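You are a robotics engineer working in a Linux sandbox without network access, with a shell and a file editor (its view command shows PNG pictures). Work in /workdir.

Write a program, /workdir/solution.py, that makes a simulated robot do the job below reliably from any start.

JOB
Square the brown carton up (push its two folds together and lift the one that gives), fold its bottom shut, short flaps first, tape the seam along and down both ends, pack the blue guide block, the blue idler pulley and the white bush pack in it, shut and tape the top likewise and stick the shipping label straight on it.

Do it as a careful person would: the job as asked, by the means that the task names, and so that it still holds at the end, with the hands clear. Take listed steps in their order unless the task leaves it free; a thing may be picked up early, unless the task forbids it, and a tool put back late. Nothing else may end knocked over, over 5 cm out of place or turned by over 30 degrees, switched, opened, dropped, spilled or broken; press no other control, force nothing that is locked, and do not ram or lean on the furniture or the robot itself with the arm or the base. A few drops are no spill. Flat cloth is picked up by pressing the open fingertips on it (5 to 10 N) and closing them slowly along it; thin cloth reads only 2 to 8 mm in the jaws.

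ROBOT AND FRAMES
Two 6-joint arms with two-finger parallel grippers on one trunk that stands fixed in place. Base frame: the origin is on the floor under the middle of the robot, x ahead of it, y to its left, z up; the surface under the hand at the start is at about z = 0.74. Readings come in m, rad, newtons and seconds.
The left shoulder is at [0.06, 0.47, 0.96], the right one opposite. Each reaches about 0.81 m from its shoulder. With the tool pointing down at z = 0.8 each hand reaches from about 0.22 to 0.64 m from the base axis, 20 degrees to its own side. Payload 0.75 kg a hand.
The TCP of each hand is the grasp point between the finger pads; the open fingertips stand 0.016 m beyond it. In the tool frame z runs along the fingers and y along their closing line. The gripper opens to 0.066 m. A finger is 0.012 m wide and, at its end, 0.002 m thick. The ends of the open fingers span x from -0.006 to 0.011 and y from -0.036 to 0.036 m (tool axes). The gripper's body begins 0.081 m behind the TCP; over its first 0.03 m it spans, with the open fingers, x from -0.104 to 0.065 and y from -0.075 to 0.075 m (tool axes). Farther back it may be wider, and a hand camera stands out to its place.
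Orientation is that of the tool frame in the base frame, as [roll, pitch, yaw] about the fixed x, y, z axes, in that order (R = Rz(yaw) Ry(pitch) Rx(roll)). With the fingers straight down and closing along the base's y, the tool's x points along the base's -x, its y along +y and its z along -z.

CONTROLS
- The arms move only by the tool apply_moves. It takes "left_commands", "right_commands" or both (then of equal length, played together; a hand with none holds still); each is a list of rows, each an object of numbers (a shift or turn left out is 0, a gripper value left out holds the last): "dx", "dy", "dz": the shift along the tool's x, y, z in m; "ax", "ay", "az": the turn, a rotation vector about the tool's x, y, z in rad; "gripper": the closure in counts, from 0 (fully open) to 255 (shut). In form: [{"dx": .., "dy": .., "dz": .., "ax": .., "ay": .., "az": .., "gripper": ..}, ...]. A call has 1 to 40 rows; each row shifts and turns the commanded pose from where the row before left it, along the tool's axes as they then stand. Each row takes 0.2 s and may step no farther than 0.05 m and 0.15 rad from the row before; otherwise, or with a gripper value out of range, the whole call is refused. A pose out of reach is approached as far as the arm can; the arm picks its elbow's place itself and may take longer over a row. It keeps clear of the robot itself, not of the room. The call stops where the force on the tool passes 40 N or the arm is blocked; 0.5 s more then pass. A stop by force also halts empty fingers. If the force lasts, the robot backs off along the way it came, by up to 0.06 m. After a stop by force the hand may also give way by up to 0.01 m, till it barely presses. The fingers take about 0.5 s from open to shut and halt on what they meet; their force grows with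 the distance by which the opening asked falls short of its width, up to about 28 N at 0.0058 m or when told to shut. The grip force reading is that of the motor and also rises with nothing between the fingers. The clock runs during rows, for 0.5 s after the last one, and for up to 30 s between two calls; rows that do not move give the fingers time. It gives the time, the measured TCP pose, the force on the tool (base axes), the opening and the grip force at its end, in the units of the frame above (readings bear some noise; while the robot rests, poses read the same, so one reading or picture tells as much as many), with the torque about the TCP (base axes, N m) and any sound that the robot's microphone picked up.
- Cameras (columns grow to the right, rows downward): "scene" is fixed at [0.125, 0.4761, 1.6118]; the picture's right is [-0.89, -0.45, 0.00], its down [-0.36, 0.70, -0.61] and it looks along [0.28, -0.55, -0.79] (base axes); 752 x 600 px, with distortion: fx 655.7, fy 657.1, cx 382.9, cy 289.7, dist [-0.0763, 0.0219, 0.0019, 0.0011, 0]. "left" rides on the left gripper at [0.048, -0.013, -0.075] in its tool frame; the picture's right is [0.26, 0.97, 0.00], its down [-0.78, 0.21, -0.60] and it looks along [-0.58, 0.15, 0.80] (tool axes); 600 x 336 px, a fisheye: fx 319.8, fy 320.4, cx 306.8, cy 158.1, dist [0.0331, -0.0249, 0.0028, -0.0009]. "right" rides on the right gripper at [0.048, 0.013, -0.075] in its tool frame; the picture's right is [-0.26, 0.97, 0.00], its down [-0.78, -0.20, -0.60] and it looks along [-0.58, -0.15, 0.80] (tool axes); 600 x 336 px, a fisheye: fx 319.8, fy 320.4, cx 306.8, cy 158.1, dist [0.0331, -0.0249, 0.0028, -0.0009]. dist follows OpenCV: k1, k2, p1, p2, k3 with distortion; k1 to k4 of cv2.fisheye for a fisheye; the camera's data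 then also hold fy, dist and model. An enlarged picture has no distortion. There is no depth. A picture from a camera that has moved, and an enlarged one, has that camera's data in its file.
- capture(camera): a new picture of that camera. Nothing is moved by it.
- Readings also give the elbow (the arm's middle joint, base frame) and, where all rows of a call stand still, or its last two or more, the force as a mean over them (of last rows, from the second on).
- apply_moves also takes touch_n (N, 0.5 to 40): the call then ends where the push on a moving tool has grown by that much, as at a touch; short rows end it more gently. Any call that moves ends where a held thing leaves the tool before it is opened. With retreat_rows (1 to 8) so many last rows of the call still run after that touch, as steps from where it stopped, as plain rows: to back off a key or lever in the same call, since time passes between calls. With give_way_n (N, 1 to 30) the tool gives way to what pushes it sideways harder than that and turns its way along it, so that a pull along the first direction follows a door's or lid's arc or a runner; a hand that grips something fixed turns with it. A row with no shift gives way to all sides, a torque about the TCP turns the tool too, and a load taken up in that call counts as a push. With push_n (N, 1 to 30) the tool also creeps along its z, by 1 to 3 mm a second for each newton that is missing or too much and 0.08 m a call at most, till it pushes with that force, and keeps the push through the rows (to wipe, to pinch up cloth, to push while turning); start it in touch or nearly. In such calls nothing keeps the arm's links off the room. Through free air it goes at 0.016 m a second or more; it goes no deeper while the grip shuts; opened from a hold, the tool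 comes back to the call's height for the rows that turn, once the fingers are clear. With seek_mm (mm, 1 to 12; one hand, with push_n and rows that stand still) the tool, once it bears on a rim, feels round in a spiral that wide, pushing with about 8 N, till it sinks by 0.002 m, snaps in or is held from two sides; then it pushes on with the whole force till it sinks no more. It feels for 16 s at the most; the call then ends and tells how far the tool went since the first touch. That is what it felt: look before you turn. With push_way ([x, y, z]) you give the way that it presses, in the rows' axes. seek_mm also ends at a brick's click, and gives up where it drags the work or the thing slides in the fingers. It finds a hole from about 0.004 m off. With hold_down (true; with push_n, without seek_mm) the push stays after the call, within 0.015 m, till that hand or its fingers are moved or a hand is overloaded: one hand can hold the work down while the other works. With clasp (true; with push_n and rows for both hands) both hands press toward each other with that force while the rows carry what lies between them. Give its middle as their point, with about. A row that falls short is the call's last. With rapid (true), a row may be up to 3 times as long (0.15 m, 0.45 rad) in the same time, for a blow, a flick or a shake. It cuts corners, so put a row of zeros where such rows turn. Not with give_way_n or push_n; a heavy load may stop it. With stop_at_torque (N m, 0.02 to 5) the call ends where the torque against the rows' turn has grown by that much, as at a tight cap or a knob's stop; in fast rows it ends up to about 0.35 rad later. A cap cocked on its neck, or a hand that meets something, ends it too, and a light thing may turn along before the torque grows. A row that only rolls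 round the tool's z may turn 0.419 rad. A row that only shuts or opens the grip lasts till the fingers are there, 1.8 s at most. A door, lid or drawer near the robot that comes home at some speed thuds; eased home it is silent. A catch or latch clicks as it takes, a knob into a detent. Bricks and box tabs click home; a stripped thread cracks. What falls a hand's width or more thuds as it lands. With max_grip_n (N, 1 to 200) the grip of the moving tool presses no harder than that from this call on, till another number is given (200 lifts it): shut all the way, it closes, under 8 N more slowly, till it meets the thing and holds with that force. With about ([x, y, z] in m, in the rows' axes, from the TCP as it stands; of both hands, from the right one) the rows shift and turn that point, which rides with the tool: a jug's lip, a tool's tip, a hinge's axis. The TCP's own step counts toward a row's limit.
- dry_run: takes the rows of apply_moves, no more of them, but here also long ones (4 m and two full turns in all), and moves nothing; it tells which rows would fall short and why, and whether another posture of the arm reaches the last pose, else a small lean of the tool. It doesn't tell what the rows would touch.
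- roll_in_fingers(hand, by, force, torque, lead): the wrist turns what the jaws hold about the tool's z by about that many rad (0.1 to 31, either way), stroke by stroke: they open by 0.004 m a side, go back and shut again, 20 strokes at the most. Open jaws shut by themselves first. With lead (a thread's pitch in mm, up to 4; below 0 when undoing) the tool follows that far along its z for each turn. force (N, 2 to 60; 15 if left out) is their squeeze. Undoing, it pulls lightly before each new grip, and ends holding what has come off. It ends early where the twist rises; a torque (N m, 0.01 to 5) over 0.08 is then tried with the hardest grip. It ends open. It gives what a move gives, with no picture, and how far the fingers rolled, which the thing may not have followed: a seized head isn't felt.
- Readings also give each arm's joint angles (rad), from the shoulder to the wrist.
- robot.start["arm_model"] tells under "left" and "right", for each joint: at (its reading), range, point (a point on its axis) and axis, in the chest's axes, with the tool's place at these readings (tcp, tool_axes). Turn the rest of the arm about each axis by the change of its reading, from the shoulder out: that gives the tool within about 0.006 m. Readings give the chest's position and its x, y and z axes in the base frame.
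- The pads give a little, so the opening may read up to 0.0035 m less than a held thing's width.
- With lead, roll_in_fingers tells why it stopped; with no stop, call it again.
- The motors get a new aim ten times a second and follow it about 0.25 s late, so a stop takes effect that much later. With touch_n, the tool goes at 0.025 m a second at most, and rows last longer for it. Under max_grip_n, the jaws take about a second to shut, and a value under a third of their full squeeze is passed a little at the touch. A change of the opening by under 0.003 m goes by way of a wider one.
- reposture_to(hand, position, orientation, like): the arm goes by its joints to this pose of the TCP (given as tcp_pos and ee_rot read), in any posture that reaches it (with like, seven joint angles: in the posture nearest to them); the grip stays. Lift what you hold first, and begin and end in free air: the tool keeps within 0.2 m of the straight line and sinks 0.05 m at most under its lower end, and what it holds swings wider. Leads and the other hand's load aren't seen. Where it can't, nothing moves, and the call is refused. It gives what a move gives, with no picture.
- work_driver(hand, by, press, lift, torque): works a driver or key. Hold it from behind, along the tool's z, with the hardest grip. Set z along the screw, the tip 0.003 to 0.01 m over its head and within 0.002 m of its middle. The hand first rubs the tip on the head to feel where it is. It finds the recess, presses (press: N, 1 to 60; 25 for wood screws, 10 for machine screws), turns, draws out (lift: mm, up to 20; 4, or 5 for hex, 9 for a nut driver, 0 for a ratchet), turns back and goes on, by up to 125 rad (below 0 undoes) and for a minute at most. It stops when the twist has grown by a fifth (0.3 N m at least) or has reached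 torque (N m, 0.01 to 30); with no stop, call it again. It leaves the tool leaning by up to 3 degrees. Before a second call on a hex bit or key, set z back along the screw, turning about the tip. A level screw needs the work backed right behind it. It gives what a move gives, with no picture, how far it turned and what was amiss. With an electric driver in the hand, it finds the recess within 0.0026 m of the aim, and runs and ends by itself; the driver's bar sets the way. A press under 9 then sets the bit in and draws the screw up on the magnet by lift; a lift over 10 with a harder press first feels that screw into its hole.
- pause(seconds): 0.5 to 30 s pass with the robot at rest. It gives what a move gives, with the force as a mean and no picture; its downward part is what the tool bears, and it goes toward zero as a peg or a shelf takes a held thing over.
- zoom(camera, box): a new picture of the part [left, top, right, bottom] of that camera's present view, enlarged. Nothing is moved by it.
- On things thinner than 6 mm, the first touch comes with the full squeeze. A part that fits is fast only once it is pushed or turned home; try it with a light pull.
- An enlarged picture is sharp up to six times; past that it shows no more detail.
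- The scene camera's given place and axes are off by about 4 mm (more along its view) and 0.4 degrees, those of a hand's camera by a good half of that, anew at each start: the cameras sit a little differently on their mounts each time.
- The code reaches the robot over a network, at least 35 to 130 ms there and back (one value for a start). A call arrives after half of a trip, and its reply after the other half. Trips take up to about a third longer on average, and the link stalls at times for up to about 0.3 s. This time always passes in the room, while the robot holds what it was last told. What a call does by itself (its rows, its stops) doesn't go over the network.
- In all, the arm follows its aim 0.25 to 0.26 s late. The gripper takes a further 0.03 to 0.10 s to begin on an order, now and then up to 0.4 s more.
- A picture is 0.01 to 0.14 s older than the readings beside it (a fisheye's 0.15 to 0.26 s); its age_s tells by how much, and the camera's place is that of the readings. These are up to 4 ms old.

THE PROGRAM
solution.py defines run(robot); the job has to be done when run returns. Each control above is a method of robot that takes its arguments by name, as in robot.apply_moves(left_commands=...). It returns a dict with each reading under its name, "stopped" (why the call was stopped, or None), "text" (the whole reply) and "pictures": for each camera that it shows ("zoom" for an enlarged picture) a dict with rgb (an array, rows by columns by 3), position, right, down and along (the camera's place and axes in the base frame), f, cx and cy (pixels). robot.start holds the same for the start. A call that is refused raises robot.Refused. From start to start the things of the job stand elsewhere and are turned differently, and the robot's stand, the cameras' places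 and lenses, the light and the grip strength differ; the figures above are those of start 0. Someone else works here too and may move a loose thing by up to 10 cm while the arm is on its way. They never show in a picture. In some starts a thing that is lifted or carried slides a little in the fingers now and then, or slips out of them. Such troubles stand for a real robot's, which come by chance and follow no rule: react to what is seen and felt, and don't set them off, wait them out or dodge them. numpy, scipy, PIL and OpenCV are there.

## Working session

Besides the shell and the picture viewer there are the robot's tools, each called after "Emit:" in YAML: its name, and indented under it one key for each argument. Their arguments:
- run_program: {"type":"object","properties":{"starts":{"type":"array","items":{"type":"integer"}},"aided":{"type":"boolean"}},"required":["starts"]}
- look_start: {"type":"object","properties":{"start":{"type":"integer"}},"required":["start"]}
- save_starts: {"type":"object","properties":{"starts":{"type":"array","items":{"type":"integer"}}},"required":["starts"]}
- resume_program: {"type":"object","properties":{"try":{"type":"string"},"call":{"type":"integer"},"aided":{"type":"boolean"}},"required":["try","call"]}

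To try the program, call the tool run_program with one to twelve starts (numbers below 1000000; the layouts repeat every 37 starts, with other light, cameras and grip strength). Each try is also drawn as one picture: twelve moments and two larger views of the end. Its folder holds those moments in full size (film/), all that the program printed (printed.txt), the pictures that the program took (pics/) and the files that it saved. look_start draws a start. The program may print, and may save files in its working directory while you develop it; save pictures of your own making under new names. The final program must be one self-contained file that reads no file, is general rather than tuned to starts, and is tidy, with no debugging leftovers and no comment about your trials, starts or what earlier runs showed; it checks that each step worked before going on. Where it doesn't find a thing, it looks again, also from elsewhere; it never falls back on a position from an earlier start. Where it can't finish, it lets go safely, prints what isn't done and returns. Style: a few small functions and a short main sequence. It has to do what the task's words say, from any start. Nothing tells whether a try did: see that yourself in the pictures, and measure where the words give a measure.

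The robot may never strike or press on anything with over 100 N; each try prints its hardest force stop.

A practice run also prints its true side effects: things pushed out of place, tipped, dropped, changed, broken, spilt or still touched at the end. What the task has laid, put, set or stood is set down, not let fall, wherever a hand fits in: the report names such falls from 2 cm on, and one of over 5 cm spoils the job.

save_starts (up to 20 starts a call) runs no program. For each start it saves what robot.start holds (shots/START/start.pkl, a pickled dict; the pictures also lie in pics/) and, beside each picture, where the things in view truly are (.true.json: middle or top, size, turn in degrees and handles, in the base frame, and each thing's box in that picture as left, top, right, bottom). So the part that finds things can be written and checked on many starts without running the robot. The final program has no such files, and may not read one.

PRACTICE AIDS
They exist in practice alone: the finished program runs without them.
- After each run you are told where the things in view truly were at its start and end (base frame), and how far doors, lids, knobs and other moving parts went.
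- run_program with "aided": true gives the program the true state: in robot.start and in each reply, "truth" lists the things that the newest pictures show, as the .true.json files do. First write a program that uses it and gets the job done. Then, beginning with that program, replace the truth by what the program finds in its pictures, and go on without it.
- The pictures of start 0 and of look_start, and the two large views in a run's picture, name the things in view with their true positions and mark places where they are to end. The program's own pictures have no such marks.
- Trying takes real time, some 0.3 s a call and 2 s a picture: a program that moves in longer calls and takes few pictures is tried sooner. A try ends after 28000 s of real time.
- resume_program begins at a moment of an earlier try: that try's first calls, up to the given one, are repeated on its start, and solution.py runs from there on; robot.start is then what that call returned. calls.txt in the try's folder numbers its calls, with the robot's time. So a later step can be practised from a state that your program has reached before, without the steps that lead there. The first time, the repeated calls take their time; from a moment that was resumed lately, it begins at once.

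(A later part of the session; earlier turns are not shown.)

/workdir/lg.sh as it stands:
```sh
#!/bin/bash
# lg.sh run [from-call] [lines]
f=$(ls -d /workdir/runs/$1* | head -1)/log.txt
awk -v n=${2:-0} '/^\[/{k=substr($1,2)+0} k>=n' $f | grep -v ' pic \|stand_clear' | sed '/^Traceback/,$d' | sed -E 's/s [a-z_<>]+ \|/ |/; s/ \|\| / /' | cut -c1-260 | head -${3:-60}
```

```bash
cd /workdir && ./lg.sh 109_start39 380 50
```

```text
    see bush pack30/0 551,85 y85.0 m0.82 ERR -0,-7 y-2.0
    see bush pack45/90 547,92 y69.5 m0.55 ERR -4,0 y-17.5
    see bush pack70/90 536,101 y76.5 m0.40 ERR -15,9 y-10.5
[385] 959 | l 547,36,985 e 1,-0,-2 f -4,5,-1 o65 C 376,-2,792 y19 up90 p0 w88 fb90 ft1 lb89 rb89
    see bush pack30/0 550,85 y85.0 m0.84 ERR -1,-7 y-2.0
    see bush pack45/90 546,92 y71.0 m0.56 ERR -5,0 y-16.0
    see bush pack70/90 537,101 y75.5 m0.41 ERR -14,9 y-11.5
[391] 978 | l 529,86,878 e -1,-1,-1 f -5,3,2 o61 C 376,-2,792 y19 up90 p0 w88 fb90 ft1 lb89 rb89
  ! call 392 pick<pack stopped in row 3 (left hand): the force on the tool passed its limit at 44 N {}
[392] 980 | l 560,92,869 e 0,0,0 f -1,1,-0 o61 C 350,-9,792 y19 up90 p0 w88 bb90 fb90 ft-35 lb89 rb89
[393] 982 | l 574,86,800 e 24,0,48 f -14,14,22 o61 C 332,-30,794 y21 up89 p0 w88 bb90 fb90 ft-89 lb89 rb89
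[394] 984 | l 534,86,892 e 4,-2,14 f 1,0,-2 o66 C 321,-36,792 y25 up90 p-0 w88 fb90 ft-45 lb89 rb89
    see bush pack30/0 550,85 y84.5 m0.82 ERR -1,-7 y-2.5
    see bush pack45/90 546,92 y71.0 m0.54 ERR -5,-0 y-16.0
    see bush pack70/90 537,101 y75.5 m0.40 ERR -14,9 y-11.5
[398] 1001 | l 545,33,986 e -0,-3,-1 f -5,5,-2 o66 C 321,-36,792 y25 up90 p-0 w88 fb90 ft-45 lb89 rb89
    see bush pack30/0 551,85 y84.5 m0.81 ERR -0,-7 y-2.5
    see bush pack45/90 547,91 y70.0 m0.55 ERR -4,-1 y-17.0
    see bush pack70/90 537,102 y77.0 m0.42 ERR -14,10 y-10.0
[404] 1019 | l 544,33,987 e -1,-3,-1 f -6,5,-2 o66 C 321,-36,792 y25 up90 p-0 w88 fb90 ft-45 lb89 rb89
    see bush pack30/0 551,85 y84.5 m0.84 ERR -0,-7 y-2.5
    see bush pack45/90 547,92 y69.5 m0.56 ERR -4,-0 y-17.5
    see bush pack70/90 537,101 y76.5 m0.42 ERR -14,9 y-10.5
[410] 1037 | l 545,32,987 e -0,-3,-1 f -4,6,-1 o66 C 321,-36,792 y25 up90 p-0 w88 fb90 ft-45 lb89 rb89
    see bush pack30/0 550,85 y84.5 m0.83 ERR -1,-7 y-2.5
    see bush pack45/90 546,92 y68.5 m0.56 ERR -5,0 y-18.5
    see bush pack70/90 536,101 y75.0 m0.43 ERR -15,9 y-12.0
[416] 1056 | l 545,32,988 e -0,-4,0 f -3,3,-0 o66 C 321,-36,792 y25 up90 p-0 w88 fb90 ft-45 lb89 rb89
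    see bush pack30/0 551,85 y84.5 m0.83 ERR -0,-7 y-2.5
    see bush pack45/90 546,92 y68.5 m0.55 ERR -5,-0 y-18.5
    see bush pack70/90 537,102 y77.0 m0.43 ERR -14,10 y-10.0
[422] 1075 | l 532,84,879 e 1,-3,0 f -5,4,-0 o61 C 321,-36,792 y25 up90 p-0 w88 bb90 fb90 ft-45 lb89 rb89
[423] 1076 | l 542,89,791 e 6,3,6 f 1,1,4 o61 C 312,-44,792 y27 up90 p0 w88 bb90 fb90 ft-92 lb89 rb89
[424] 1077 | l 540,89,789 e 4,3,4 f 5,-1,2 o61 C 312,-44,792 y27 up90 p0 w88 bb90 fb90 ft-93 lb89 rb89
[425] 1078 | l 536,88,786 e -0,1,1 f 6,-2,1 o61 C 311,-46,792 y28 up90 p0 w88 bb90 fb90 ft-95 lb89 rb89
[426] 1079 | l 536,84,788 e -1,-2,3 f -2,4,3 o61 C 311,-46,792 y28 up90 p0 w88 bb90 fb90 ft-93 lb89 rb89
[427] 1080 | l 548,83,756 e -2,-2,3 f -3,4,4 o61 C 320,-43,809 y26 up78 p0 w88 bb90 fb90 ft-105 lb89 rb89
[428] 1083 | l 515,77,866 e -11,-8,-10 f 1,-1,-3 o48 <pack -10,3,3 t4> C 307,-50,792 y28 up90 p0 w88 bb90 fb90 ft-58 lb89 rb89
[429] 1089 | l 328,11,979 e 1,-1,-1 f -1,2,-1 o48 <pack -6,2,4 t15> C 306,-50,792 y28 up90 p0 w88 bb90 fb90 ft-58 lb89
[430] 1090 | l 329,6,960 e -0,-1,0 f 0,-1,0 o48 <pack -5,3,3 t15> C 306,-50,792 y28 up90 p0 w88 bb90 fb90 ft-58 lb89
[431] 1095 | l 326,-12,798 e -6,-14,34 f -12,13,30 o48 <block -46,39,19 t4> <pulley -68,-26,38 t7> <pack -6,3,1 t4> C 328,-57,798 y26 up86 p-0 w88 bb90 fb90 ft-64 lb89 rb89
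[432] 1100 | l 327,11,974 e 0,-1,-6 f 0,-1,-3 o48 <pack -6,2,2 t20> C 335,-26,792 y27 up90 p0 w88 bb90 fb90 ft-58 lb89
[433] 1104 | l 478,219,869 e -2,-1,-1 f -1,-0,0 o48 <pack -5,5,2 t16> C 335,-26,792 y27 up90 p-0 w88 bb90 fb90 ft-58 lb89 rb89
[434] 1107 | l 482,220,754 e 2,-0,4 f -0,2,10 o45 <pack -6,3,-2 t2> C 335,-26,792 y27 up90 p-0 w88 bb90 fb90 ft-58 lb89 rb89
[435] 1109 | l 480,219,875 e 0,-1,-3 f 0,0,-3 o66 C 335,-26,792 y27 up90 p-0 w88 bb90 fb90 ft-58 lb89 rb89
    see carton190/0 357,-15 y59.0 m0.56 ERR 22,11 y31.8
[439] 1122 | l 320,-18,1077 e -0,-1,1 f -4,5,-1 o66 C 335,-26,792 y27 up90 p0 w88 bb90 fb90 ft-58 lb89
[442] 1128 | l 329,469,1051 e -1,-1,1 f 3,-0,1 o66 C 335,-27,792 y27 up90 p-0 w88 rb89
    see carton190/0 371,-31 y52.0 m0.29 ERR 36,-4 y24.8
    206,75,944  0.09 [-1.3 -0.   2.6  3.   0.7  2.1] 0.51 [-1.3 -0.   2.6 -0.1 -0.7 -1.1]
```

```bash
cd /workdir && cat src/a_core.py
```

```text
"""Erect, tape, pack, close and label a carton with two soft arms.

Lengths are in metres, forces in newtons, joint angles in radians and all other
angles in degrees. The arms are springs, so a force is exerted by aiming beyond
the point of contact by as much as the joints give under that force.
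"""
import contextlib
import itertools
import re
from typing import NamedTuple

import cv2
import numpy as np
from scipy.ndimage import map_coordinates
from scipy.optimize import least_squares
from scipy.spatial import ConvexHull
from scipy.spatial.transform import Rotation


class Failed(Exception):
    """A step cannot be finished."""


# ------------------------------------------------------------------ geometry

X, Y, Z = np.eye(3)
ZERO = np.zeros(3)
TABLE = 0.74


def vec(*numbers):
    return np.array(numbers, float)


def norm(v):
    return np.linalg.norm(v, axis=-1)


def unit(v):
    return v / norm(v)[..., None]


def sin(angle):
    return np.sin(np.radians(angle))


def cos(angle):
    return np.cos(np.radians(angle))


def wrap(angle, period=360):
    return (angle + period / 2) % period - period / 2


def bearing(v):
    return np.degrees(np.arctan2(v[1], v[0]))


def rotation(vector):
    return cv2.Rodrigues(np.asarray(vector, float))[0]


def rotation_vector(matrix):
    return Rotation.from_matrix(matrix).as_rotvec()


def turn(axis, angle):
    return rotation(axis * np.radians(angle))


def pointing(heading, dip, roll=0):
    """Tool axes with the fingers dipped below a heading; at roll 0 the camera is underneath."""
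    return turn(Z, heading) @ turn(Y, 90 + dip) @ turn(Z, roll)


def frame(z, towards_x):
    y = unit(np.cross(z, towards_x))
    return np.column_stack([np.cross(y, unit(z)), y, unit(z)])


def cuboid(xs, ys, zs):
    return np.array(list(itertools.product(xs, ys, zs)), float)


def cylinder(x, y, radius, zs):
    return np.array([(x + radius * cos(a), y + radius * sin(a), z) for a in range(0, 360, 18) for z in zs])


def clearance(points, solids):
    """The least distance of the points from any of the convex solids."""
    return min(((points @ faces[:, :3].T + faces[:, 3]).max(axis=1).min()
                for faces in (ConvexHull(solid).equations for solid in solids)), default=1.0)


def gap_between(one, other):
    """The distance between the footprints of two convex solids; below zero where they overlap."""
    ways = np.array([turn(Z, angle) @ X for angle in range(0, 360, 3)]).T
    return ((one @ ways).min(axis=0) - (other @ ways).max(axis=0)).max()


class Place(NamedTuple):
    """A frame that stands on the table."""
    x: float
    y: float
    yaw: float

    @property
    def axes(self):
        return turn(Z, self.yaw)

    def at(self, x=0.0, y=0.0, z=0.0):
        return self.to_world(vec(x, y, z))

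    def shifted(self, x, y):
        return Place(*self.at(x, y)[:2], self.yaw)

    def to_world(self, points):
        return points @ self.axes.T + (self.x, self.y, TABLE)

    def to_local(self, points):
        return (points - (self.x, self.y, TABLE)) @ self.axes

    def is_near(self, other, distance, angle):
        return norm(self.at() - other.at()) < distance and abs(wrap(self.yaw - other.yaw)) < angle

    def clear_of(self, solid, corners, room, shift):
        """The place, moved by as much of a shift as gives a thing with these corners room beside the solid."""
        options = [self.shifted(*(share * vec(*shift))) for share in np.linspace(0, 1, 7)]
        return next((place for place in options if gap_between(place.to_world(corners), solid) > room), options[-1])

    def towards(self, other, share):
        return Place(*(self + share * vec(other.x - self.x, other.y - self.y, wrap(other.yaw - self.yaw))))


# ------------------------------------------------------------------ the arms

UPPER_ARM, ELBOW_CRANK, FOREARM, HAND = np.hypot(0.3, 0.06), np.arctan2(0.06, 0.3), 0.3, 0.2158
TIP_BEYOND_TCP, STRAIGHT_WRIST, ACROSS_CHEST = 0.016, 0.14, 1.7
JOINT_LOW = vec(-3.054, -1.815, 0.46, -3.054, -1.832, -3.054)
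JOINT_HIGH = vec(3.054, 1.221, 3.106, 3.054, 2.199, 3.054)
STIFFNESS = vec(78, 265, 200, 100, 250, 10.4)
FRICTION = vec(0.002, 0.011, 0.007, 0.003, 0.003, 0.003)
SAG = vec(0, 0.007, 0.005, 0, 0, 0)
HAND_BODY = np.vstack([cuboid((-0.02, 0.02), np.linspace(-0.075, 0.075, 7), (-0.094, -0.119)),
                       cuboid((-0.104, -0.08, -0.055), (-0.022, 0.022), (-0.121, -0.156)),
                       cuboid([0.065], (-0.03, 0.03), [-0.085])])
STAND_FRONT, STAND_TOP = 0.19, 0.86
OPEN, SHUT = 0.066, 0.0
FAST, SLOW, CREEP = 0.18, 0.07, 0.035
ROW_TIME, ROW_SHIFT, ROW_TURN, ROWS_PER_CALL = 0.2, 0.046, 0.14, 40


class Pose(NamedTuple):
    """A waypoint: fingertips, tool axes, jaw opening, the force and moment to exert, and the speed."""
    tip: np.ndarray
    axes: np.ndarray
    gap: float = None
    push: np.ndarray = ZERO
    twist: np.ndarray = ZERO
    speed: float = FAST

    def but(self, shift=ZERO, **changes):
        return self._replace(tip=self.tip + shift, **changes)

    def slack(self, shift=ZERO, **changes):
        return self.but(shift, push=ZERO, twist=ZERO, **changes)

    def backed(self, distance, **changes):
        return self.slack(-distance * self.axes[:, 2], **changes)

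    def towards(self, goal, share):
        swing = rotation(share * rotation_vector(self.axes.T @ goal.axes))
        return Pose(self.tip + share * (goal.tip - self.tip), self.axes @ swing,
                    self.gap if goal.gap is None else goal.gap,
                    self.push + share * (goal.push - self.push), self.twist + share * (goal.twist - self.twist))

    def to_world(self, points):
        return self.tip + points @ self.axes.T

    def meets_stand(self):
        return any(x < STAND_FRONT and z < STAND_TOP for x, _, z in self.to_world(HAND_BODY))

    def rows_to(self, goal):
        way = max(norm(goal.tip - self.tip), 0.25 * norm(rotation_vector(self.axes.T @ goal.axes)),
                  0.002 * norm(goal.push - self.push))
        return int(way / goal.speed / ROW_TIME) + (1 if goal.gap in (None, self.gap) else 2)


def joint_legs(start, goal):
    """Small steps between two postures: one leg, or the two before and after the wrist bends the other way.

    An arm swings to or from its parking place across the chest only while it is folded.
    """
    first = vec(goal[0], *start[1:]) if abs(start[0]) > ACROSS_CHEST else start
    last = vec(start[0], *goal[1:]) if abs(goal[0]) > ACROSS_CHEST else goal
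    legs = [(start, first, last, goal)]
    if start[4] * goal[4] < 0:
        before, after = (vec(*(first + last)[:4] / 2, np.copysign(0.3, end[4]), (first + last)[5] / 2) for end in (start, goal))
        legs = [(start, first, before), (after, last, goal)]
    return [np.vstack([leg[0], *(np.linspace(a, b, int(norm(b - a) / 0.13) + 2)[1:] for a, b in zip(leg, leg[1:]) if a is not b)])
            for leg in legs]


class Arm:
    """Kinematics of one arm, its latest readings and what it was last told."""

    def __init__(self, name, side, reply):
        self.name, self.side = name, side
        self.shoulder = vec(0.06, 0.47 * side, 0.96)
        self.joint_error = np.zeros(6)
        self.camera_error = np.zeros(6)
        self.sent_gap = OPEN
        self.read(reply)
        self.forget_aim()

    def read(self, reply):
        self.read_joints = self.mirror * np.delete(reply[self.name + "_joint angles"], 2)
        self.read_tcp = np.array(reply[self.name + "_tcp_pos"])
        self.read_axes = Rotation.from_euler("xyz", reply[self.name + "_ee_rot"]).as_matrix()
        self.gap = reply[self.name + "_opening"]
        self.force = np.array(reply[self.name + "_force"])

    @property
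    def mirror(self):
        return vec(-self.side, 1, 1, -self.side, 1, -self.side)

    @property
    def joints(self):
        return self.read_joints + self.joint_error

    @property
    def pose(self):
        return self.forward(self.joints)

    def forget_sent(self):
        """After a stop or a change of posture the robot aims about where it stands."""
        self.sent, self.sent_joints, self.arrivals = Pose(self.read_tcp, self.read_axes), self.read_joints, 0

    def review_sent(self):
        """Rows are relative, so what the robot aims at shows only in where the free arm comes to rest."""
        self.arrivals = min(self.arrivals + 1, 6)
        self.sent = self.sent.towards(self.tcp(self.read_joints - SAG + FRICTION * self.drag), 1 / self.arrivals)

    def forget_aim(self):
        self.forget_sent()
        self.drag = np.zeros(6)
        self.aim_here()

    def aim_here(self):
        self.aim, self.aim_joints, self.trim = self.pose.but(gap=self.sent_gap), self.joints, ZERO

    def skeleton(self, joints):
        """Shoulder, elbow, wrist and fingertips, and the tool axes."""
        upper = rotation(Z * joints[0]) @ rotation(Y * joints[1])
        fore = upper @ rotation(Y * joints[2])
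        axes = fore @ rotation(Z * joints[3]) @ rotation(Y * joints[4]) @ rotation(Z * joints[5])
        links = [self.shoulder, upper @ (0.06, 0, 0.3), FOREARM * fore[:, 2], HAND * axes[:, 2]]
        return np.cumsum(links, axis=0), axes

    def forward(self, joints):
        points, axes = self.skeleton(joints)
        return Pose(points[3], axes)

    def postures(self, pose):
        """Joint angles for the pose with the wrist either way round; none where it is too far."""
        wrist = pose.tip - HAND * pose.axes[:, 2] - self.shoulder
        span = norm(wrist)
        if span > UPPER_ARM + FOREARM - 0.002:
            return []
        waist = np.arctan2(wrist[1], wrist[0])
        lean = (np.arctan2(norm(wrist[:2]), wrist[2]) - ELBOW_CRANK
                - np.arccos((UPPER_ARM ** 2 + span ** 2 - FOREARM ** 2) / (2 * UPPER_ARM * span)))
        elbow = np.pi + ELBOW_CRANK - np.arccos((UPPER_ARM ** 2 + FOREARM ** 2 - span ** 2) / (2 * UPPER_ARM * FOREARM))
        rest = (rotation(Z * waist) @ rotation(Y * (lean + elbow))).T @ pose.axes
        twist, spin = np.arctan2(rest[1, 2], rest[0, 2]), np.arctan2(rest[2, 1], -rest[2, 0])
        bend = np.arccos(np.clip(rest[2, 2], -1, 1))
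        return [vec(waist, lean, elbow, twist, bend, spin),
                vec(waist, lean, elbow, wrap(twist + np.pi, 2 * np.pi), -bend, wrap(spin + np.pi, 2 * np.pi))]

    def inverse(self, pose, near):
        options = [near + wrap(joints - near, 2 * np.pi) for joints in self.postures(pose)]
        return min(options, key=lambda joints: np.abs(joints - near).sum(), default=None)

    def margin(self, joints):
        """How far the joints are from their limits."""
        if joints is None:
            return -1.0
        return min((joints - self.joint_error - JOINT_LOW).min(), (JOINT_HIGH - joints + self.joint_error).min())

    def posture_for(self, poses, bent=STRAIGHT_WRIST):
        """The posture at the first pose from which all the others are reached best, or None."""
        way = [a.towards(b, share) for a, b in zip(poses, poses[1:]) for share in (0.25, 0.5, 0.75, 1)]
        if any(pose.meets_stand() for pose in poses):
            return None
        best, best_score = None, -np.inf
        for first in self.postures(poses[0]):
            joints, margin = first, self.margin(first)
            for pose in way:
                if margin > 0:
                    joints = self.inverse(pose, joints)
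                    margin = -1 if joints is None else min(margin, self.margin(joints), abs(joints[4]) - bent)
            score = min(margin, 0.3) - 0.01 * np.abs(first - self.aim_joints).sum()
            if margin > 0.03 and score > best_score:
                best, best_score = first, score
        return best

    def reaches(self, *poses):
        return self.posture_for(poses) is not None

    def radial(self, point, dip, swing=0, roll=0):
        """Tool axes that point away from the shoulder, the way in which the arm is stiffest."""
        return pointing(bearing(point - self.shoulder) + swing, dip, roll)

    def give(self, joints, pose):
        """How far the joints give when the tool exerts the pose's force and moment."""
        (shoulder, elbow, wrist, tip), axes = self.skeleton(joints)
        hinge, fore = rotation(Z * joints[0]) @ Y, unit(wrist - elbow)
        spindles = np.array([Z, hinge, hinge, fore, rotation(fore * joints[3]) @ hinge, axes[:, 2]])
        levers = tip - np.array([shoulder, shoulder, elbow, wrist, wrist, wrist])
        return np.sum(spindles * (np.cross(levers, pose.push) + pose.twist), axis=1) / STIFFNESS

    def order(self, pose, joints=None):
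        """Take the pose as the next aim; give the joint readings and the opening to ask for."""
        if joints is None:
            joints = self.inverse(pose.but(self.trim), self.aim_joints)
        if self.margin(joints) < -0.02:
            raise Failed(f"the {self.name} hand cannot reach {pose.tip.round(3)}")
        self.drag = np.clip(self.drag + (joints - self.aim_joints) / 0.004, -1, 1)
        self.aim, self.aim_joints = pose, joints
        asked = joints - self.joint_error - SAG + FRICTION * self.drag + self.give(joints, pose)
        return np.clip(asked, JOINT_LOW + 0.005, JOINT_HIGH - 0.005), pose.gap

    def tcp(self, joints):
        return self.forward(joints).backed(TIP_BEYOND_TCP)

    def rows_needed(self, start, goal):
        for count in itertools.count(int(np.abs(goal - start).max() / 0.25) + 1):
            poses = [self.tcp(joints) for joints in np.linspace(start, goal, count + 1)]
            if all(norm(b.tip - a.tip) < ROW_SHIFT and norm(rotation_vector(a.axes.T @ b.axes)) < ROW_TURN
                   for a, b in zip(poses, poses[1:])):
                return count

    def row(self, joints, gap):
        """The row of apply_moves that takes the commanded pose on to these joint readings."""
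        pose = self.tcp(joints)
        step = np.r_[self.sent.axes.T @ (pose.tip - self.sent.tip), rotation_vector(self.sent.axes.T @ pose.axes)]
        row = dict(zip(("dx", "dy", "dz", "ax", "ay", "az"), step.round(7).tolist()))
        row["gripper"] = float(255 * (1 - gap / OPEN))
        self.sent, self.sent_joints, self.sent_gap = pose, joints, gap
        return row

    def halt_at(self, joints, gap, fell_short):
        """A row out of reach ends a call; the robot goes on aiming at that row, as far as it can."""
        self.row(self.read_joints - SAG + self.give(self.joints, self.aim) if fell_short else joints, gap)
        self.aim, self.aim_joints = self.pose.but(gap=gap, push=self.aim.push, twist=self.aim.twist), self.joints

    def raised(self, joints, height):
        while self.forward(joints).tip[2] < height and joints[1] > -1.5:
            joints = joints - vec(0, 0.01, 0, 0, 0, 0)
        return joints

    def legs_to(self, poses, over):
        """Swing joint by joint to the first pose, with the fingertips above a height on the way."""
        goal = self.posture_for(poses, STRAIGHT_WRIST * self.reaches(*poses))
        if goal is None:
            raise Failed(f"the {self.name} hand cannot work at {poses[-1].tip.round(3)}")
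        legs = [[self.raised(joints, over) for joints in leg] for leg in joint_legs(self.aim_joints, goal)]
        legs[-1].append(goal)
        gap, self.trim = self.aim.gap if poses[0].gap is None else poses[0].gap, ZERO
        return [[self.order(self.forward(joints).but(gap=gap), joints) for joints in leg] for leg in legs]


class Rig:
    """Both arms, moved together. A plan maps each arm that moves to its waypoints."""

    def __init__(self, robot):
        self.robot = robot
        self.left, self.right = self.arms = Arm("left", 1, robot.start), Arm("right", -1, robot.start)
        self.heard = ""

    def other(self, arm):
        return self.right if arm is self.left else self.left

    def call(self, control, **arguments):
        reply = getattr(self.robot, control)(**arguments)
        if "left_tcp_pos" in reply:
            for arm in self.arms:
                arm.read(reply)
        self.heard += str(reply.get("heard", ""))
        return reply

    def ran_on(self, reply, moved):
        """Whether a move ran without a stop. A stop slackens both arms, so a resting one presses anew."""
        if reply["stopped"]:
            pressing = {arm: [arm.aim] for arm in self.arms if arm not in moved and arm.aim.push.any()}
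            for arm in self.arms:
                arm.forget_aim()
            if pressing:
                self.move(pressing)
        return not reply["stopped"]

    def send(self, steps):
        """One call of apply_moves; say whether it ran to its end."""
        reply = self.call("apply_moves", **{arm.name + "_commands": [arm.row(*step) for step in own]
                                            for arm, own in steps.items()})
        short = {key.split()[0]: int(re.search(r"\d+", text)[0]) for key, text in reply.items() if "out of reach" in key}
        if short:
            for arm, own in steps.items():
                arm.halt_at(*own[min(short.values()) - 1], arm.name in short)
        return self.ran_on(reply, steps) and not short

    def play(self, orders):
        """Cut the arms' orders into rows and send them; say whether they ran to the end."""
        steps = {arm: [(arm.sent_joints, arm.sent_gap)] for arm in orders}
        for index in range(max(map(len, orders.values()), default=0)):
            now = {arm: (steps[arm][-1][0], *own[min(index, len(own) - 1)]) for arm, own in orders.items()}
            count = max(arm.rows_needed(start, joints) for arm, (start, joints, _) in now.items())
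            for arm, (start, joints, gap) in now.items():
                steps[arm] += [(between, gap) for between in np.linspace(start, joints, count + 1)[1:]]
        for first in range(1, max(map(len, steps.values()), default=0), ROWS_PER_CALL):
            if not self.send({arm: own[first:first + ROWS_PER_CALL] for arm, own in steps.items()}):
                return False
        for arm in orders:
            arm.aim_joints = arm.inverse(arm.forward(arm.aim_joints), arm.joints)
        return True

    def move(self, plan):
        """Go in straight lines through the waypoints, the arms in step with each other."""
        orders = {arm: [] for arm in plan}
        for index in range(max(map(len, plan.values()))):
            legs = {arm: (arm.aim, poses[min(index, len(poses) - 1)]) for arm, poses in plan.items()}
            count = max(start.rows_to(goal) for start, goal in legs.values())
            for arm, (start, goal) in legs.items():
                orders[arm] += [arm.order(start.towards(goal, (row + 1) / count)) for row in range(count)]
        return self.play(orders)

    def reposture(self, arm, joints, gap):
        """Go by the joints to these readings; rows cannot take the wrist through straight."""
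        pose = arm.tcp(joints)
        try:
            reply = self.call("reposture_to", hand=arm.name, position=pose.tip.tolist(),
                              orientation=Rotation.from_matrix(pose.axes).as_euler("xyz").tolist(),
                              like=np.insert(arm.mirror * joints, 2, 0).tolist())
        except self.robot.Refused:
            return self.play({arm: [(joints, gap)]})
        arm.forget_sent()
        return self.ran_on(reply, [arm])

    def travel(self, plan, over):
        """Go through the air to the first waypoints, in postures that suit the following ones."""
        for _ in range(3):
            legs = {arm: arm.legs_to(poses, over) for arm, poses in plan.items()}
            later = {arm: own[1] for arm, own in legs.items() if own[1:]}
            if self.play({arm: own[0] for arm, own in legs.items()}) and (
                    not later or all(self.reposture(arm, *leg[0]) for arm, leg in later.items()) and self.play(later)):
                for arm in plan:
                    if not plan[arm][0].push.any():
                        arm.review_sent()
                return
            over += 0.03
        raise Failed("an arm was stopped on its way")

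    def perform(self, plan, over):
        self.travel(plan, over)
        return self.move({arm: poses[1:] for arm, poses in plan.items()})

    def settle(self, arm, ways=X + Y):
        """Trim away what the joints' friction leaves between the tool and its aim; say whether the tool is free."""
        for _ in range(3):
            miss = (arm.aim.tip - arm.pose.tip) * ways
            if 0.0015 < norm(miss) < 0.02:
                arm.trim = arm.trim + 0.8 * miss
                self.move({arm: [arm.aim]})
        return norm(arm.aim.tip - arm.pose.tip) < 0.013

    def bear(self, arm, way):
        """Trim the aim along a push to where the tool meets something, so that the force is as meant."""
        arm.trim = np.clip((arm.pose.tip - arm.aim.tip) @ way, -0.014, 0.014) * way
        self.move({arm: [arm.aim]})

    def wait(self, seconds):
        self.call("pause", seconds=seconds)
```

```bash
cd /workdir && cat src/b_vision.py src/c_bench.py
```

```text
# ------------------------------------------------------------------ the things

HALF_LENGTH, HALF_WIDTH, WALL, FLAP, CARD = 0.12, 0.085, 0.101, 0.085, 0.0035
FOLD, FLAT_SIDE, SLOT = HALF_LENGTH + HALF_WIDTH, WALL / 2 + FLAP, HALF_LENGTH - HALF_WIDTH
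LABEL_HEIGHT = 0.075
ROLLER = vec(0.11, -0.061, 0.029)


class Thing(NamedTuple):
    """Something to look for: its colour, its convex parts, and the merit and share of marking that prove it."""
    name: str
    colour: str
    solids: list
    proof: float = 0.6
    marking: float = 0
    roll: float = 0

    @property
    def corners(self):
        return np.vstack(self.solids)

    @property
    def size(self):
        return np.ptp(self.corners, axis=0)

    def tipped(self, roll, pitch=0):
        """The thing as it rests on another of its sides."""
        solids = [(solid - self.size * Z / 2) @ (turn(Y, pitch) @ turn(X, roll)).T for solid in self.solids]
        lowest = np.vstack(solids)[:, 2].min()
        return self._replace(solids=[solid - lowest * Z for solid in solids], roll=roll)


BLOCK = Thing("guide block", "blue", [cuboid((-0.052, 0.052), (-0.026, 0.026), (0, 0.028))])
PULLEY = Thing("idler pulley", "blue", [cylinder(0, 0, 0.027, (0, 0.026))])
PACK = Thing("bush pack", "pale", [cuboid((-0.035, 0.035), (-0.0225, 0.0225), (0, 0.03))])
GOODS = BLOCK, PULLEY, PACK
LABEL = Thing("label", "white", [cuboid((-0.057, 0.057), (-0.038, 0.038), [LABEL_HEIGHT])])
FLAT = Thing("carton", "card", [cuboid((-FLAT_SIDE, FLAT_SIDE), (-0.203, 0.203), (0.002, 0.011))], 0.4)
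ROLL = cylinder(0, 0, 0.054, (0.005, 0.053))
GUN = Thing("tape gun", "gun", [ROLL, cuboid((-0.188, -0.06), (-0.038, -0.016), (0.014, 0.044))], 0.45, 0.1)
UNDER_PLATE = GUN._replace(solids=[ROLL[ROLL[:, 1] > 0.01], np.minimum(GUN.solids[1], (-0.083, 1, 1))])
SHAPES = {BLOCK.name: [BLOCK, BLOCK.tipped(90)],
          PULLEY.name: [PULLEY, PULLEY.tipped(90)],
          PACK.name: [PACK, PACK.tipped(90), PACK.tipped(90, 90)],
          GUN.name: [GUN, UNDER_PLATE.tipped(180), GUN.tipped(90, -6), GUN.tipped(-90, -21)]}


def lying_tube(angle):
    """The carton opened by an angle, in the frame in which it lay flat."""
    lower = cuboid((-FLAT_SIDE, FLAT_SIDE), (-SLOT, FOLD), [0.002])
    return Thing("carton", "card", [np.vstack([lower, lower + 2 * HALF_WIDTH * vec(0, -cos(angle), sin(angle))])], 0.4)


def standing_box(top, short, far, near):
    """The carton on end, with its upper short flaps and each long one folded in by these angles."""
    def side(xs, ys, inwards, angle):
        hinge = cuboid(xs, ys, [top])
        return cuboid(xs, ys, (0, top)), np.vstack([hinge, hinge + FLAP * (sin(angle) * inwards + cos(angle) * Z)])

    width, length = (vec(-1, 1) * (half + 0.7 * CARD) for half in (HALF_WIDTH, HALF_LENGTH))
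    bottom = [cuboid(width, length, [0])] if top < WALL + FLAP else []
    return Thing("carton", "card", [*side(width, length[1:], -Y, short), *side(width, length[:1], Y, short),
                                    *side(width[1:], length, -X, far), *side(width[:1], length, X, near), *bottom], 0.4)


# ------------------------------------------------------------------ vision

def tones(picture):
    """Brightness, warmth and yellowness; shade changes only the first."""
    red, green, blue = np.log(cv2.GaussianBlur(picture["rgb"].astype(np.float32), (0, 0), 1) + 4).transpose(2, 0, 1)
    return green, red - blue, 2 * green - red - blue


def table_tint(picture):
    """Warmth and yellowness of the table top as this camera renders them."""
    light, warm, yellow = tones(picture)
    plain = (np.abs(yellow - np.median(yellow)) < 0.15) & (light > 3.3)
    brown = plain & (warm > np.percentile(warm[plain], 93) - 0.2)
    return vec(np.median(warm[brown]), np.percentile(yellow[brown], 33))


def colour_maps(picture, tint):
    """For each colour 1 where it shows, more at a marking, -1 where it does not and 0 where the robot may hide it."""
    light, warm, yellow = tones(picture)
    warm, yellow = warm - tint[0], yellow - tint[1]
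    brown = np.abs(warm) < 0.22
    light = light - np.median(light[brown & (np.abs(yellow) < 0.04)])
    grey = (np.abs(warm + 0.62) < 0.36) & (np.abs(yellow) < 0.25)
    hidden = cv2.morphologyEx(grey.astype(np.uint8), cv2.MORPH_OPEN, np.ones((7, 7))) > 0
    green = (yellow > 0.35) & (np.abs(warm + 0.8) < 0.4)
    tape, red = (yellow > 0.2) & (warm > 0.25), (yellow < -0.4) & (warm > 0.1)
    white = cv2.morphologyEx((grey & (light > 0.6)).astype(np.uint8), cv2.MORPH_CLOSE, np.ones((5, 5))) > 0
    elsewhere = np.where(hidden, 0.0, -1.0)
    return {"light": light,
            "warm": warm,
            "yellow": yellow,
            "shown": 1.0 - hidden,
            "table": 1.0 * (brown & (np.abs(yellow) < 0.06) & (light < 0.35)),
            "card": np.where((warm > -0.22) & ~tape, np.clip(yellow / 0.045 - 1, -1, 1), 0),
            "blue": np.where(warm < -1.2, 1, elsewhere),
            "pale": np.where(green, 3, np.where(grey & (light > -0.3), 1, elsewhere)),
            "white": np.where(white, 1.0, -1.0),
            "tape": 1.0 * tape,
            "gun": np.where(red, 2, np.where(tape, 1, elsewhere))}


class View:
    """A picture, and where its camera truly was."""

    def __init__(self, picture, tint, table_left, arm=None):
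        self.picture, self.table_left, self.arm, self.maps = picture, table_left, arm, colour_maps(picture, tint)
        self.mount = np.array(picture["position"]), np.column_stack([picture[k] for k in ("right", "down", "along")])
        if arm:
            self.read_joints = arm.read_joints
            self.mount = (arm.read_axes.T @ (self.mount[0] - arm.read_tcp) - TIP_BEYOND_TCP * Z,
                          arm.read_axes.T @ self.mount[1])

    def correct(self, scene_error):
        (position, axes), error = self.mount, self.arm.camera_error if self.arm else scene_error
        self.position, self.axes = position + axes @ error[:3], axes @ rotation(error[3:])
        if self.arm:
            tool = self.arm.forward(self.read_joints + self.arm.joint_error)
            self.position, self.axes = tool.to_world(self.position), tool.axes @ self.axes
        return self

    def project(self, points):
        lens, k = self.picture, self.picture["dist"]
        x, y, z = np.moveaxis((points - self.position) @ self.axes, -1, 0)
        if lens.get("model") == "fisheye":
            off = np.hypot(x, y) + 1e-9
            angle = np.arctan2(off, z)
            gain = angle * np.polyval([*k[::-1], 1], np.minimum(angle, 1.4) ** 2) / off
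            u, v = x * gain, y * gain
        else:
            x, y = x / z, y / z
            square = x * x + y * y
            gain = 1 + k[0] * square + k[1] * square ** 2 + 2 * (k[2] * y + k[3] * x)
            u, v = x * gain + k[3] * square, y * gain + k[2] * square
        return np.array([v * lens["fy"] + lens["cy"], u * lens["f"] + lens["cx"]])

    def sample(self, colour, points):
        return map_coordinates(self.maps[colour], self.project(points), order=1, output=np.float32)

    def blank(self, colour, solid):
        """Take no notice of a colour where the solid stands."""
        cv2.fillConvexPoly(self.maps[colour], cv2.convexHull(self.project(solid)[::-1].T.astype(np.int32)), 0)

    def along_rays(self, points, height):
        """Where the lines of sight through the points are at this height."""
        rays = points - self.position
        return self.position + rays * ((height - self.position[2]) / rays[..., 2])[..., None]


def level_grid(centre, half, cell):
    steps = np.arange(-half, half + 1) * cell
    return centre + np.stack([*np.meshgrid(steps, steps), np.zeros((steps.size, steps.size))], axis=-1)


def silhouette(view, thing, place, centre, half, cell):
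    """The cells of a level grid that the thing covers in the view, and a rim around them."""
    inside = np.zeros((2 * half + 1, 2 * half + 1), np.float32)
    for solid in thing.solids:
        cells = (view.along_rays(place.to_world(solid), centre[2]) - centre)[:, :2] / cell + half
        cv2.fillConvexPoly(inside, cv2.convexHull(np.round(cells * 16).astype(np.int32)), 1, shift=4)
    width = half // 10 * 2 + 1
    return inside, cv2.dilate(inside, cv2.getStructuringElement(cv2.MORPH_ELLIPSE, (width, width))) - inside


def match(view, thing, place, reach, yaws, half):
    """Slide and turn the thing's silhouette over the view; give the best place, its merit and the cell size."""
    centre = place.at(z=thing.corners[:, 2].mean())
    turned = np.vstack([place._replace(yaw=yaw).to_world(thing.corners) for yaw in yaws])
    cell = 1.15 * np.abs(view.along_rays(turned, centre[2]) - centre).max() / half
    slack = int(reach / cell) + 1
    grid = level_grid(centre, half + slack, cell)
    patch = view.sample(thing.colour, grid) * (grid[..., 1] < view.table_left + 0.03)
    results, rim_weight = [], 3 if reach > 0.1 and not thing.marking else 1
    for yaw in yaws:
        inside, rim = silhouette(view, thing, place._replace(yaw=yaw), centre, half, cell)
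        _, score, _, (column, row) = cv2.minMaxLoc(cv2.matchTemplate(patch, inside - rim_weight * rim, cv2.TM_CCORR))
        window = patch[row:row + len(inside), column:column + len(inside)]
        plain = np.clip(3 * cv2.blur(np.minimum(window, 1), (7, 7)), -1, 1)
        merit = np.average(plain, weights=inside) - np.average(plain > 0.6, weights=rim)
        merit *= np.average(window > 1, weights=inside) >= thing.marking
        results.append((score, merit, Place(place.x + (column - slack) * cell, place.y + (row - slack) * cell, yaw)))
    _, merit, place = max(results)
    return place, merit, cell


def locate(view, thing, place, reach, swing):
    """Find the thing within a reach and a swing of a place. Merit 1 is a whole, clean outline."""
    for half, step, next_swing in (20, 10, swing), (30, 6, 8), (60, 2, 2.5), (120, 0.5, 0):
        yaws = place.yaw + step * np.arange(-(swing // step), swing // step + 1)
        place, merit, cell = match(view, thing, place, reach, yaws, half)
        reach, swing = 4 * cell, min(swing, next_swing)
    return place._replace(yaw=wrap(place.yaw)), merit


def identify(view, shapes, place, reach, swing):
    """The shape that fits the view best and its place, or None."""
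    sightings = [(shape, *locate(view, shape, place, reach, swing)) for shape in shapes if view]
    proven = [(shape, seen, merit) for shape, seen, merit in sightings if merit > shape.proof]
    return max(proven, key=lambda sighting: sighting[2])[:2] if proven else None
# ------------------------------------------------------------------ the bench

HIGH, PARKED = 1.0, 1.05
MIDDLE = Place(0.45, -0.15, 0)
WHOLE_TABLE = cuboid((0.32, 0.6), (-0.55, -0.33, -0.1, 0.1, 0.3), [TABLE])


def folded(arm, waist):
    return Pose(vec(*arm.shoulder[:2], PARKED) + 0.27 * turn(Z, waist) @ X, pointing(waist, 90), OPEN)


def is_folded(arm, waist):
    return norm(folded(arm, waist).tip - arm.aim.tip) < 0.015


def sight_clearance(arm, joints, eye, points):
    """How far the arm stays from the lines of sight to the points."""
    bones = arm.skeleton(joints)[0]
    body = np.linspace(bones[:-1], bones[1:], 6).reshape(-1, 1, 3)
    return norm(body - np.linspace(eye, points, 30).reshape(-1, 3)).min()


def eye_pose(arm, eye, target, roll):
    """The pose in which the hand's camera is at the eye and sees the target between the open fingers."""
    sight = unit(target - eye)
    axes = turn(sight, roll) @ frame(sight, target - arm.shoulder + Z) @ frame(vec(-0.72, 0.19 * arm.side, 0.66), -X).T
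    return Pose(eye - axes @ (0.048, -0.013 * arm.side, -0.091), axes, OPEN)


class Bench(Rig):
    """The robot with its cameras, and where things were last seen."""

    def __init__(self, robot):
        super().__init__(robot)
        pictures = robot.start["pictures"]
        self.tints = {name: table_tint(picture) for name, picture in pictures.items()}
        self.scene_eye, self.scene_error = np.array(pictures["scene"]["position"]), np.zeros(6)
        self.places, self.carton = {}, FLAT
        self.table_front, self.table_left = -np.inf, np.inf
        self.gun_home = self.load = None

    @property
    def headroom(self):
        """The height at which the fingertips pass over everything on the table."""
        return TABLE + max(0.14, self.carton.size[2] + 0.045)

    def look(self, arm=None):
        """A view from the arm's camera, or else from the scene camera."""
        name = arm.name if arm else "scene"
        self.wait(0.6)
        picture = self.call("capture", camera=name)["pictures"][name]
        return View(picture, self.tints[name], self.table_left, arm).correct(self.scene_error)

    def fold_up(self, *arms):
        """Take the arms up and out of each other's way."""
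        self.travel({arm: [folded(arm, 0)] for arm in arms if not is_folded(arm, np.degrees(arm.joints[0]))}, PARKED)

    def stand_clear(self, points):
        """Fold both arms up where they hide none of the points from the scene camera."""
        def merit(arm, waist):
            joints = arm.posture_for([folded(arm, waist)])
            room = sight_clearance(arm, joints, self.scene_eye, points)
            return min(room, 0.09) - 0.003 * abs(joints[0] - arm.joints[0])

        waists = {arm: max(arm.side * vec(-105, -20, 0, 10, 40), key=lambda waist: merit(arm, waist)) for arm in self.arms}
        self.travel({arm: [folded(arm, waist)] for arm, waist in waists.items() if not is_folded(arm, waist)}, PARKED)

    def look_closely(self, arm, target, height, rolls=(0, 40, -40, 90, -90), aside=0, back=0.05):
        """A view of the target from the arm's camera, or None where the arm cannot bring it there."""
        home = turn(Z, bearing(arm.shoulder - target)) @ X
        for nearer, roll in itertools.product(np.arange(0, 0.5, 0.04), rolls):
            pose = eye_pose(arm, target + back * turn(Z, aside) @ home + nearer * home + height * Z, target, roll)
            joints = arm.posture_for([pose])
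            if joints is not None and 0.25 < abs(joints[4]) < 1.9 and pose.tip[0] < 0.58 and pose.tip[1] > -0.62:
                self.travel({arm: [pose]}, HIGH)
                return self.look(arm)
        return None

    def views_of(self, points):
        """The scene with the arms out of it, then the table spot by spot from their cameras."""
        self.stand_clear(points)
        yield self.look()
        middle = points.mean(axis=0)
        for target in middle, *sorted(WHOLE_TABLE, key=lambda spot: norm(spot - middle)):
            arm = min(self.arms, key=lambda arm: norm(arm.shoulder - target))
            self.fold_up(self.other(arm))
            yield self.look_closely(arm, target, 0.38)

    def find(self, shapes, reach, swing):
        """Which of its shapes a thing has now and where it is, sought around where it was."""
        name, place = shapes[0].name, self.places[shapes[0].name]
        for view in self.views_of(place.to_world(shapes[0].corners)):
            if view and name != FLAT.name:
                view.blank(shapes[0].colour, self.places[FLAT.name].to_world(self.carton.corners))
            sighting = identify(view, shapes, place, reach, swing)
            if sighting:
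                self.places[name] = sighting[1]
                return sighting
        raise Failed(f"the {name} is not to be seen")


# ------------------------------------------------------------------ calibration

def flat_outline():
    """Points on the edges of the flat carton's upper layer, and the outward normals there."""
    short, long, crease = FLAT_SIDE - CARD, FLAT_SIDE, WALL / 2
    end, near, far = FOLD - CARD, SLOT + 0.0045, SLOT - 0.0045
    edges = [((0, FOLD), (crease, FOLD), Y), ((crease, end), (short, end), Y), ((short, end), (short, near), X),
             ((short, near), (crease, near), -Y), ((crease, far), (long, far), Y), ((long, far), (long, -end), X),
             ((long, -end), (crease, -end), -Y), ((crease, -FOLD), (0, -FOLD), -Y)]
    half = np.array([((x, y, np.interp(y, (SLOT, FOLD), (0.013, 0.0075))) + 0.0012 * normal, normal)
                     for a, b, normal in edges for x, y in np.linspace(a, b, int(norm(vec(*a) - b) / 0.008))[1:-1]])
    return np.concatenate([half, half * (-1, 1, 1)]).swapaxes(0, 1)


OUTLINE, OUTWARD = flat_outline()
VIEWPOINTS = [(0.34, -130, 0, 0), (0.29, -75, -40, 0.2), (0.4, -25, 40, 0),
              (0.29, 25, 0, 0.3), (0.38, 75, 40, 0.2), (0.31, 130, -20, 0)]
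JOINT_SPREAD = vec(0.02, 0.017, 0.016, 0.055, 0.017, 0.03)
CAMERA_SPREAD = vec(0.004, 0.004, 0.007, 0.007, 0.007, 0.007)
ERROR_SPREAD = np.r_[np.tile(np.r_[JOINT_SPREAD, 0.55 * CAMERA_SPREAD], 2), CAMERA_SPREAD, 0.1, 0.1, 20]


def edge_rays(view, place, reach):
    """Which outline points show as edges near where the place puts them, and the camera's rays to them."""
    points, normals = place.to_world(OUTLINE), OUTWARD @ place.axes.T
    probes = points + np.linspace(-reach, reach, 60)[:, None, None] * normals

    def beyond(colour, distance):
        return view.sample(colour, probes + distance * normals)

    if reach > 0.015:
        drop = sum(beyond("card", -distance) - beyond("card", distance) for distance in (0.002, 0.005, 0.008)) - 4
    else:
        drop = np.exp(beyond("light", -0.002)) - np.exp(beyond("light", 0.002)) - 0.15
        drop *= (beyond("card", -0.005) > -0.3) & (np.sum(unit(view.position - points) * normals, axis=1) < 0.35)
    edges = probes[drop.argmax(axis=0), np.arange(len(points))]
    good = (drop.max(axis=0) > 0) & (view.sample("shown", edges + 0.006 * normals) > 0.9)
    return good, (edges[good] - view.position) @ view.axes


def fit_errors(bench, views, place):
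    """Find the joint and camera errors that make all views agree on the flat carton; say whether they do."""
    def adopt(scaled):
        errors = scaled * ERROR_SPREAD
        for arm, own in zip(bench.arms, errors[:24].reshape(2, 12)):
            arm.joint_error, arm.camera_error = own[:6], own[6:]
        bench.scene_error = errors[24:30]
        for view in views:
            view.correct(bench.scene_error)
        return Place(*(errors[30:] + place))

    def misses(scaled):
        now, lengths = adopt(scaled), []
        for view, (good, rays) in zip(views, sightings):
            hits = now.to_local(view.along_rays(view.position + rays @ view.axes.T, TABLE + OUTLINE[good, 2]))
            lengths.append(np.sum((hits - OUTLINE[good]) * OUTWARD[good], axis=1))
        return np.concatenate(lengths)

    def cost(scaled):
        miss = misses(scaled)
        return np.r_[miss / np.sqrt(1 + np.abs(miss) / (0.2 * reach)) / 0.002, scaled]

    scaled = np.zeros(len(ERROR_SPREAD))
    for reach in 0.03, 0.02, 0.01, 0.005:
        seen = adopt(scaled)
        sightings = [edge_rays(view, locate(view, FLAT, seen, 0.09, 12)[0] if reach > 0.025 else seen, reach) for view in views]
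        scaled = least_squares(cost, scaled, ftol=1e-4).x
    bench.places[FLAT.name] = adopt(scaled)
    return np.percentile(np.abs(misses(scaled)), 75) < 0.0016 and np.percentile([good.mean() for good, _ in sightings], 25) > 0.25


def find_flat(bench, reach):
    """The flat carton, with its y towards the fold that is nearer to the slots in its upper side."""
    (_, place), view = bench.find([FLAT], reach, 90), bench.look()
    slots = vec(*(cuboid((-0.12, -0.1, -0.08, 0.08, 0.1, 0.12), [y], [0.012]) for y in np.arange(0.02, 0.05, 0.001)))
    bench.places[FLAT.name] = min(place, place._replace(yaw=wrap(place.yaw + 180)),
                                  key=lambda turned: view.sample("light", turned.to_world(slots)).mean(axis=1).min())
    return bench.places[FLAT.name]


def match_tints(bench, arm, views, scene):
    """Take the table's tint in a hand's camera from the spots where the scene camera sees it bare."""
    grid = level_grid(MIDDLE.at(), 50, 0.01)
    bare = grid[cv2.blur(scene.sample("table", grid), (7, 7)) > 0.7]
    warm, yellow, shown = (np.concatenate([view.sample(key, bare) for view in views]) for key in ("warm", "yellow", "shown"))
    plain = (shown > 0.9) & (np.abs(warm) < 0.25)
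    bench.tints[arm.name] += vec(np.median(warm[plain]), np.median(yellow[plain]))
    for view in views:
        view.maps = colour_maps(view.picture, bench.tints[arm.name])


def calibrate(bench):
    """Learn where the hands and cameras truly are by looking at the flat carton from many sides."""
    bench.places[FLAT.name] = MIDDLE
    for twist in 0, 25, -25:
        place, views = find_flat(bench, 0.4), [bench.look()]
        for arm in bench.arms:
            own = list(filter(None, [bench.look_closely(arm, place.at(), height, roll + twist + vec(0, 20, -20), aside, back)
                                     for height, roll, aside, back in VIEWPOINTS]))
            match_tints(bench, arm, own, views[0])
            views += own
            bench.fold_up(arm)
        if find_flat(bench, 0.2).is_near(place, 0.005, 2) and fit_errors(bench, views, place):
            for arm in bench.arms:
                arm.aim_here()
            return
    raise Failed("the cameras do not agree on the flat carton")
```

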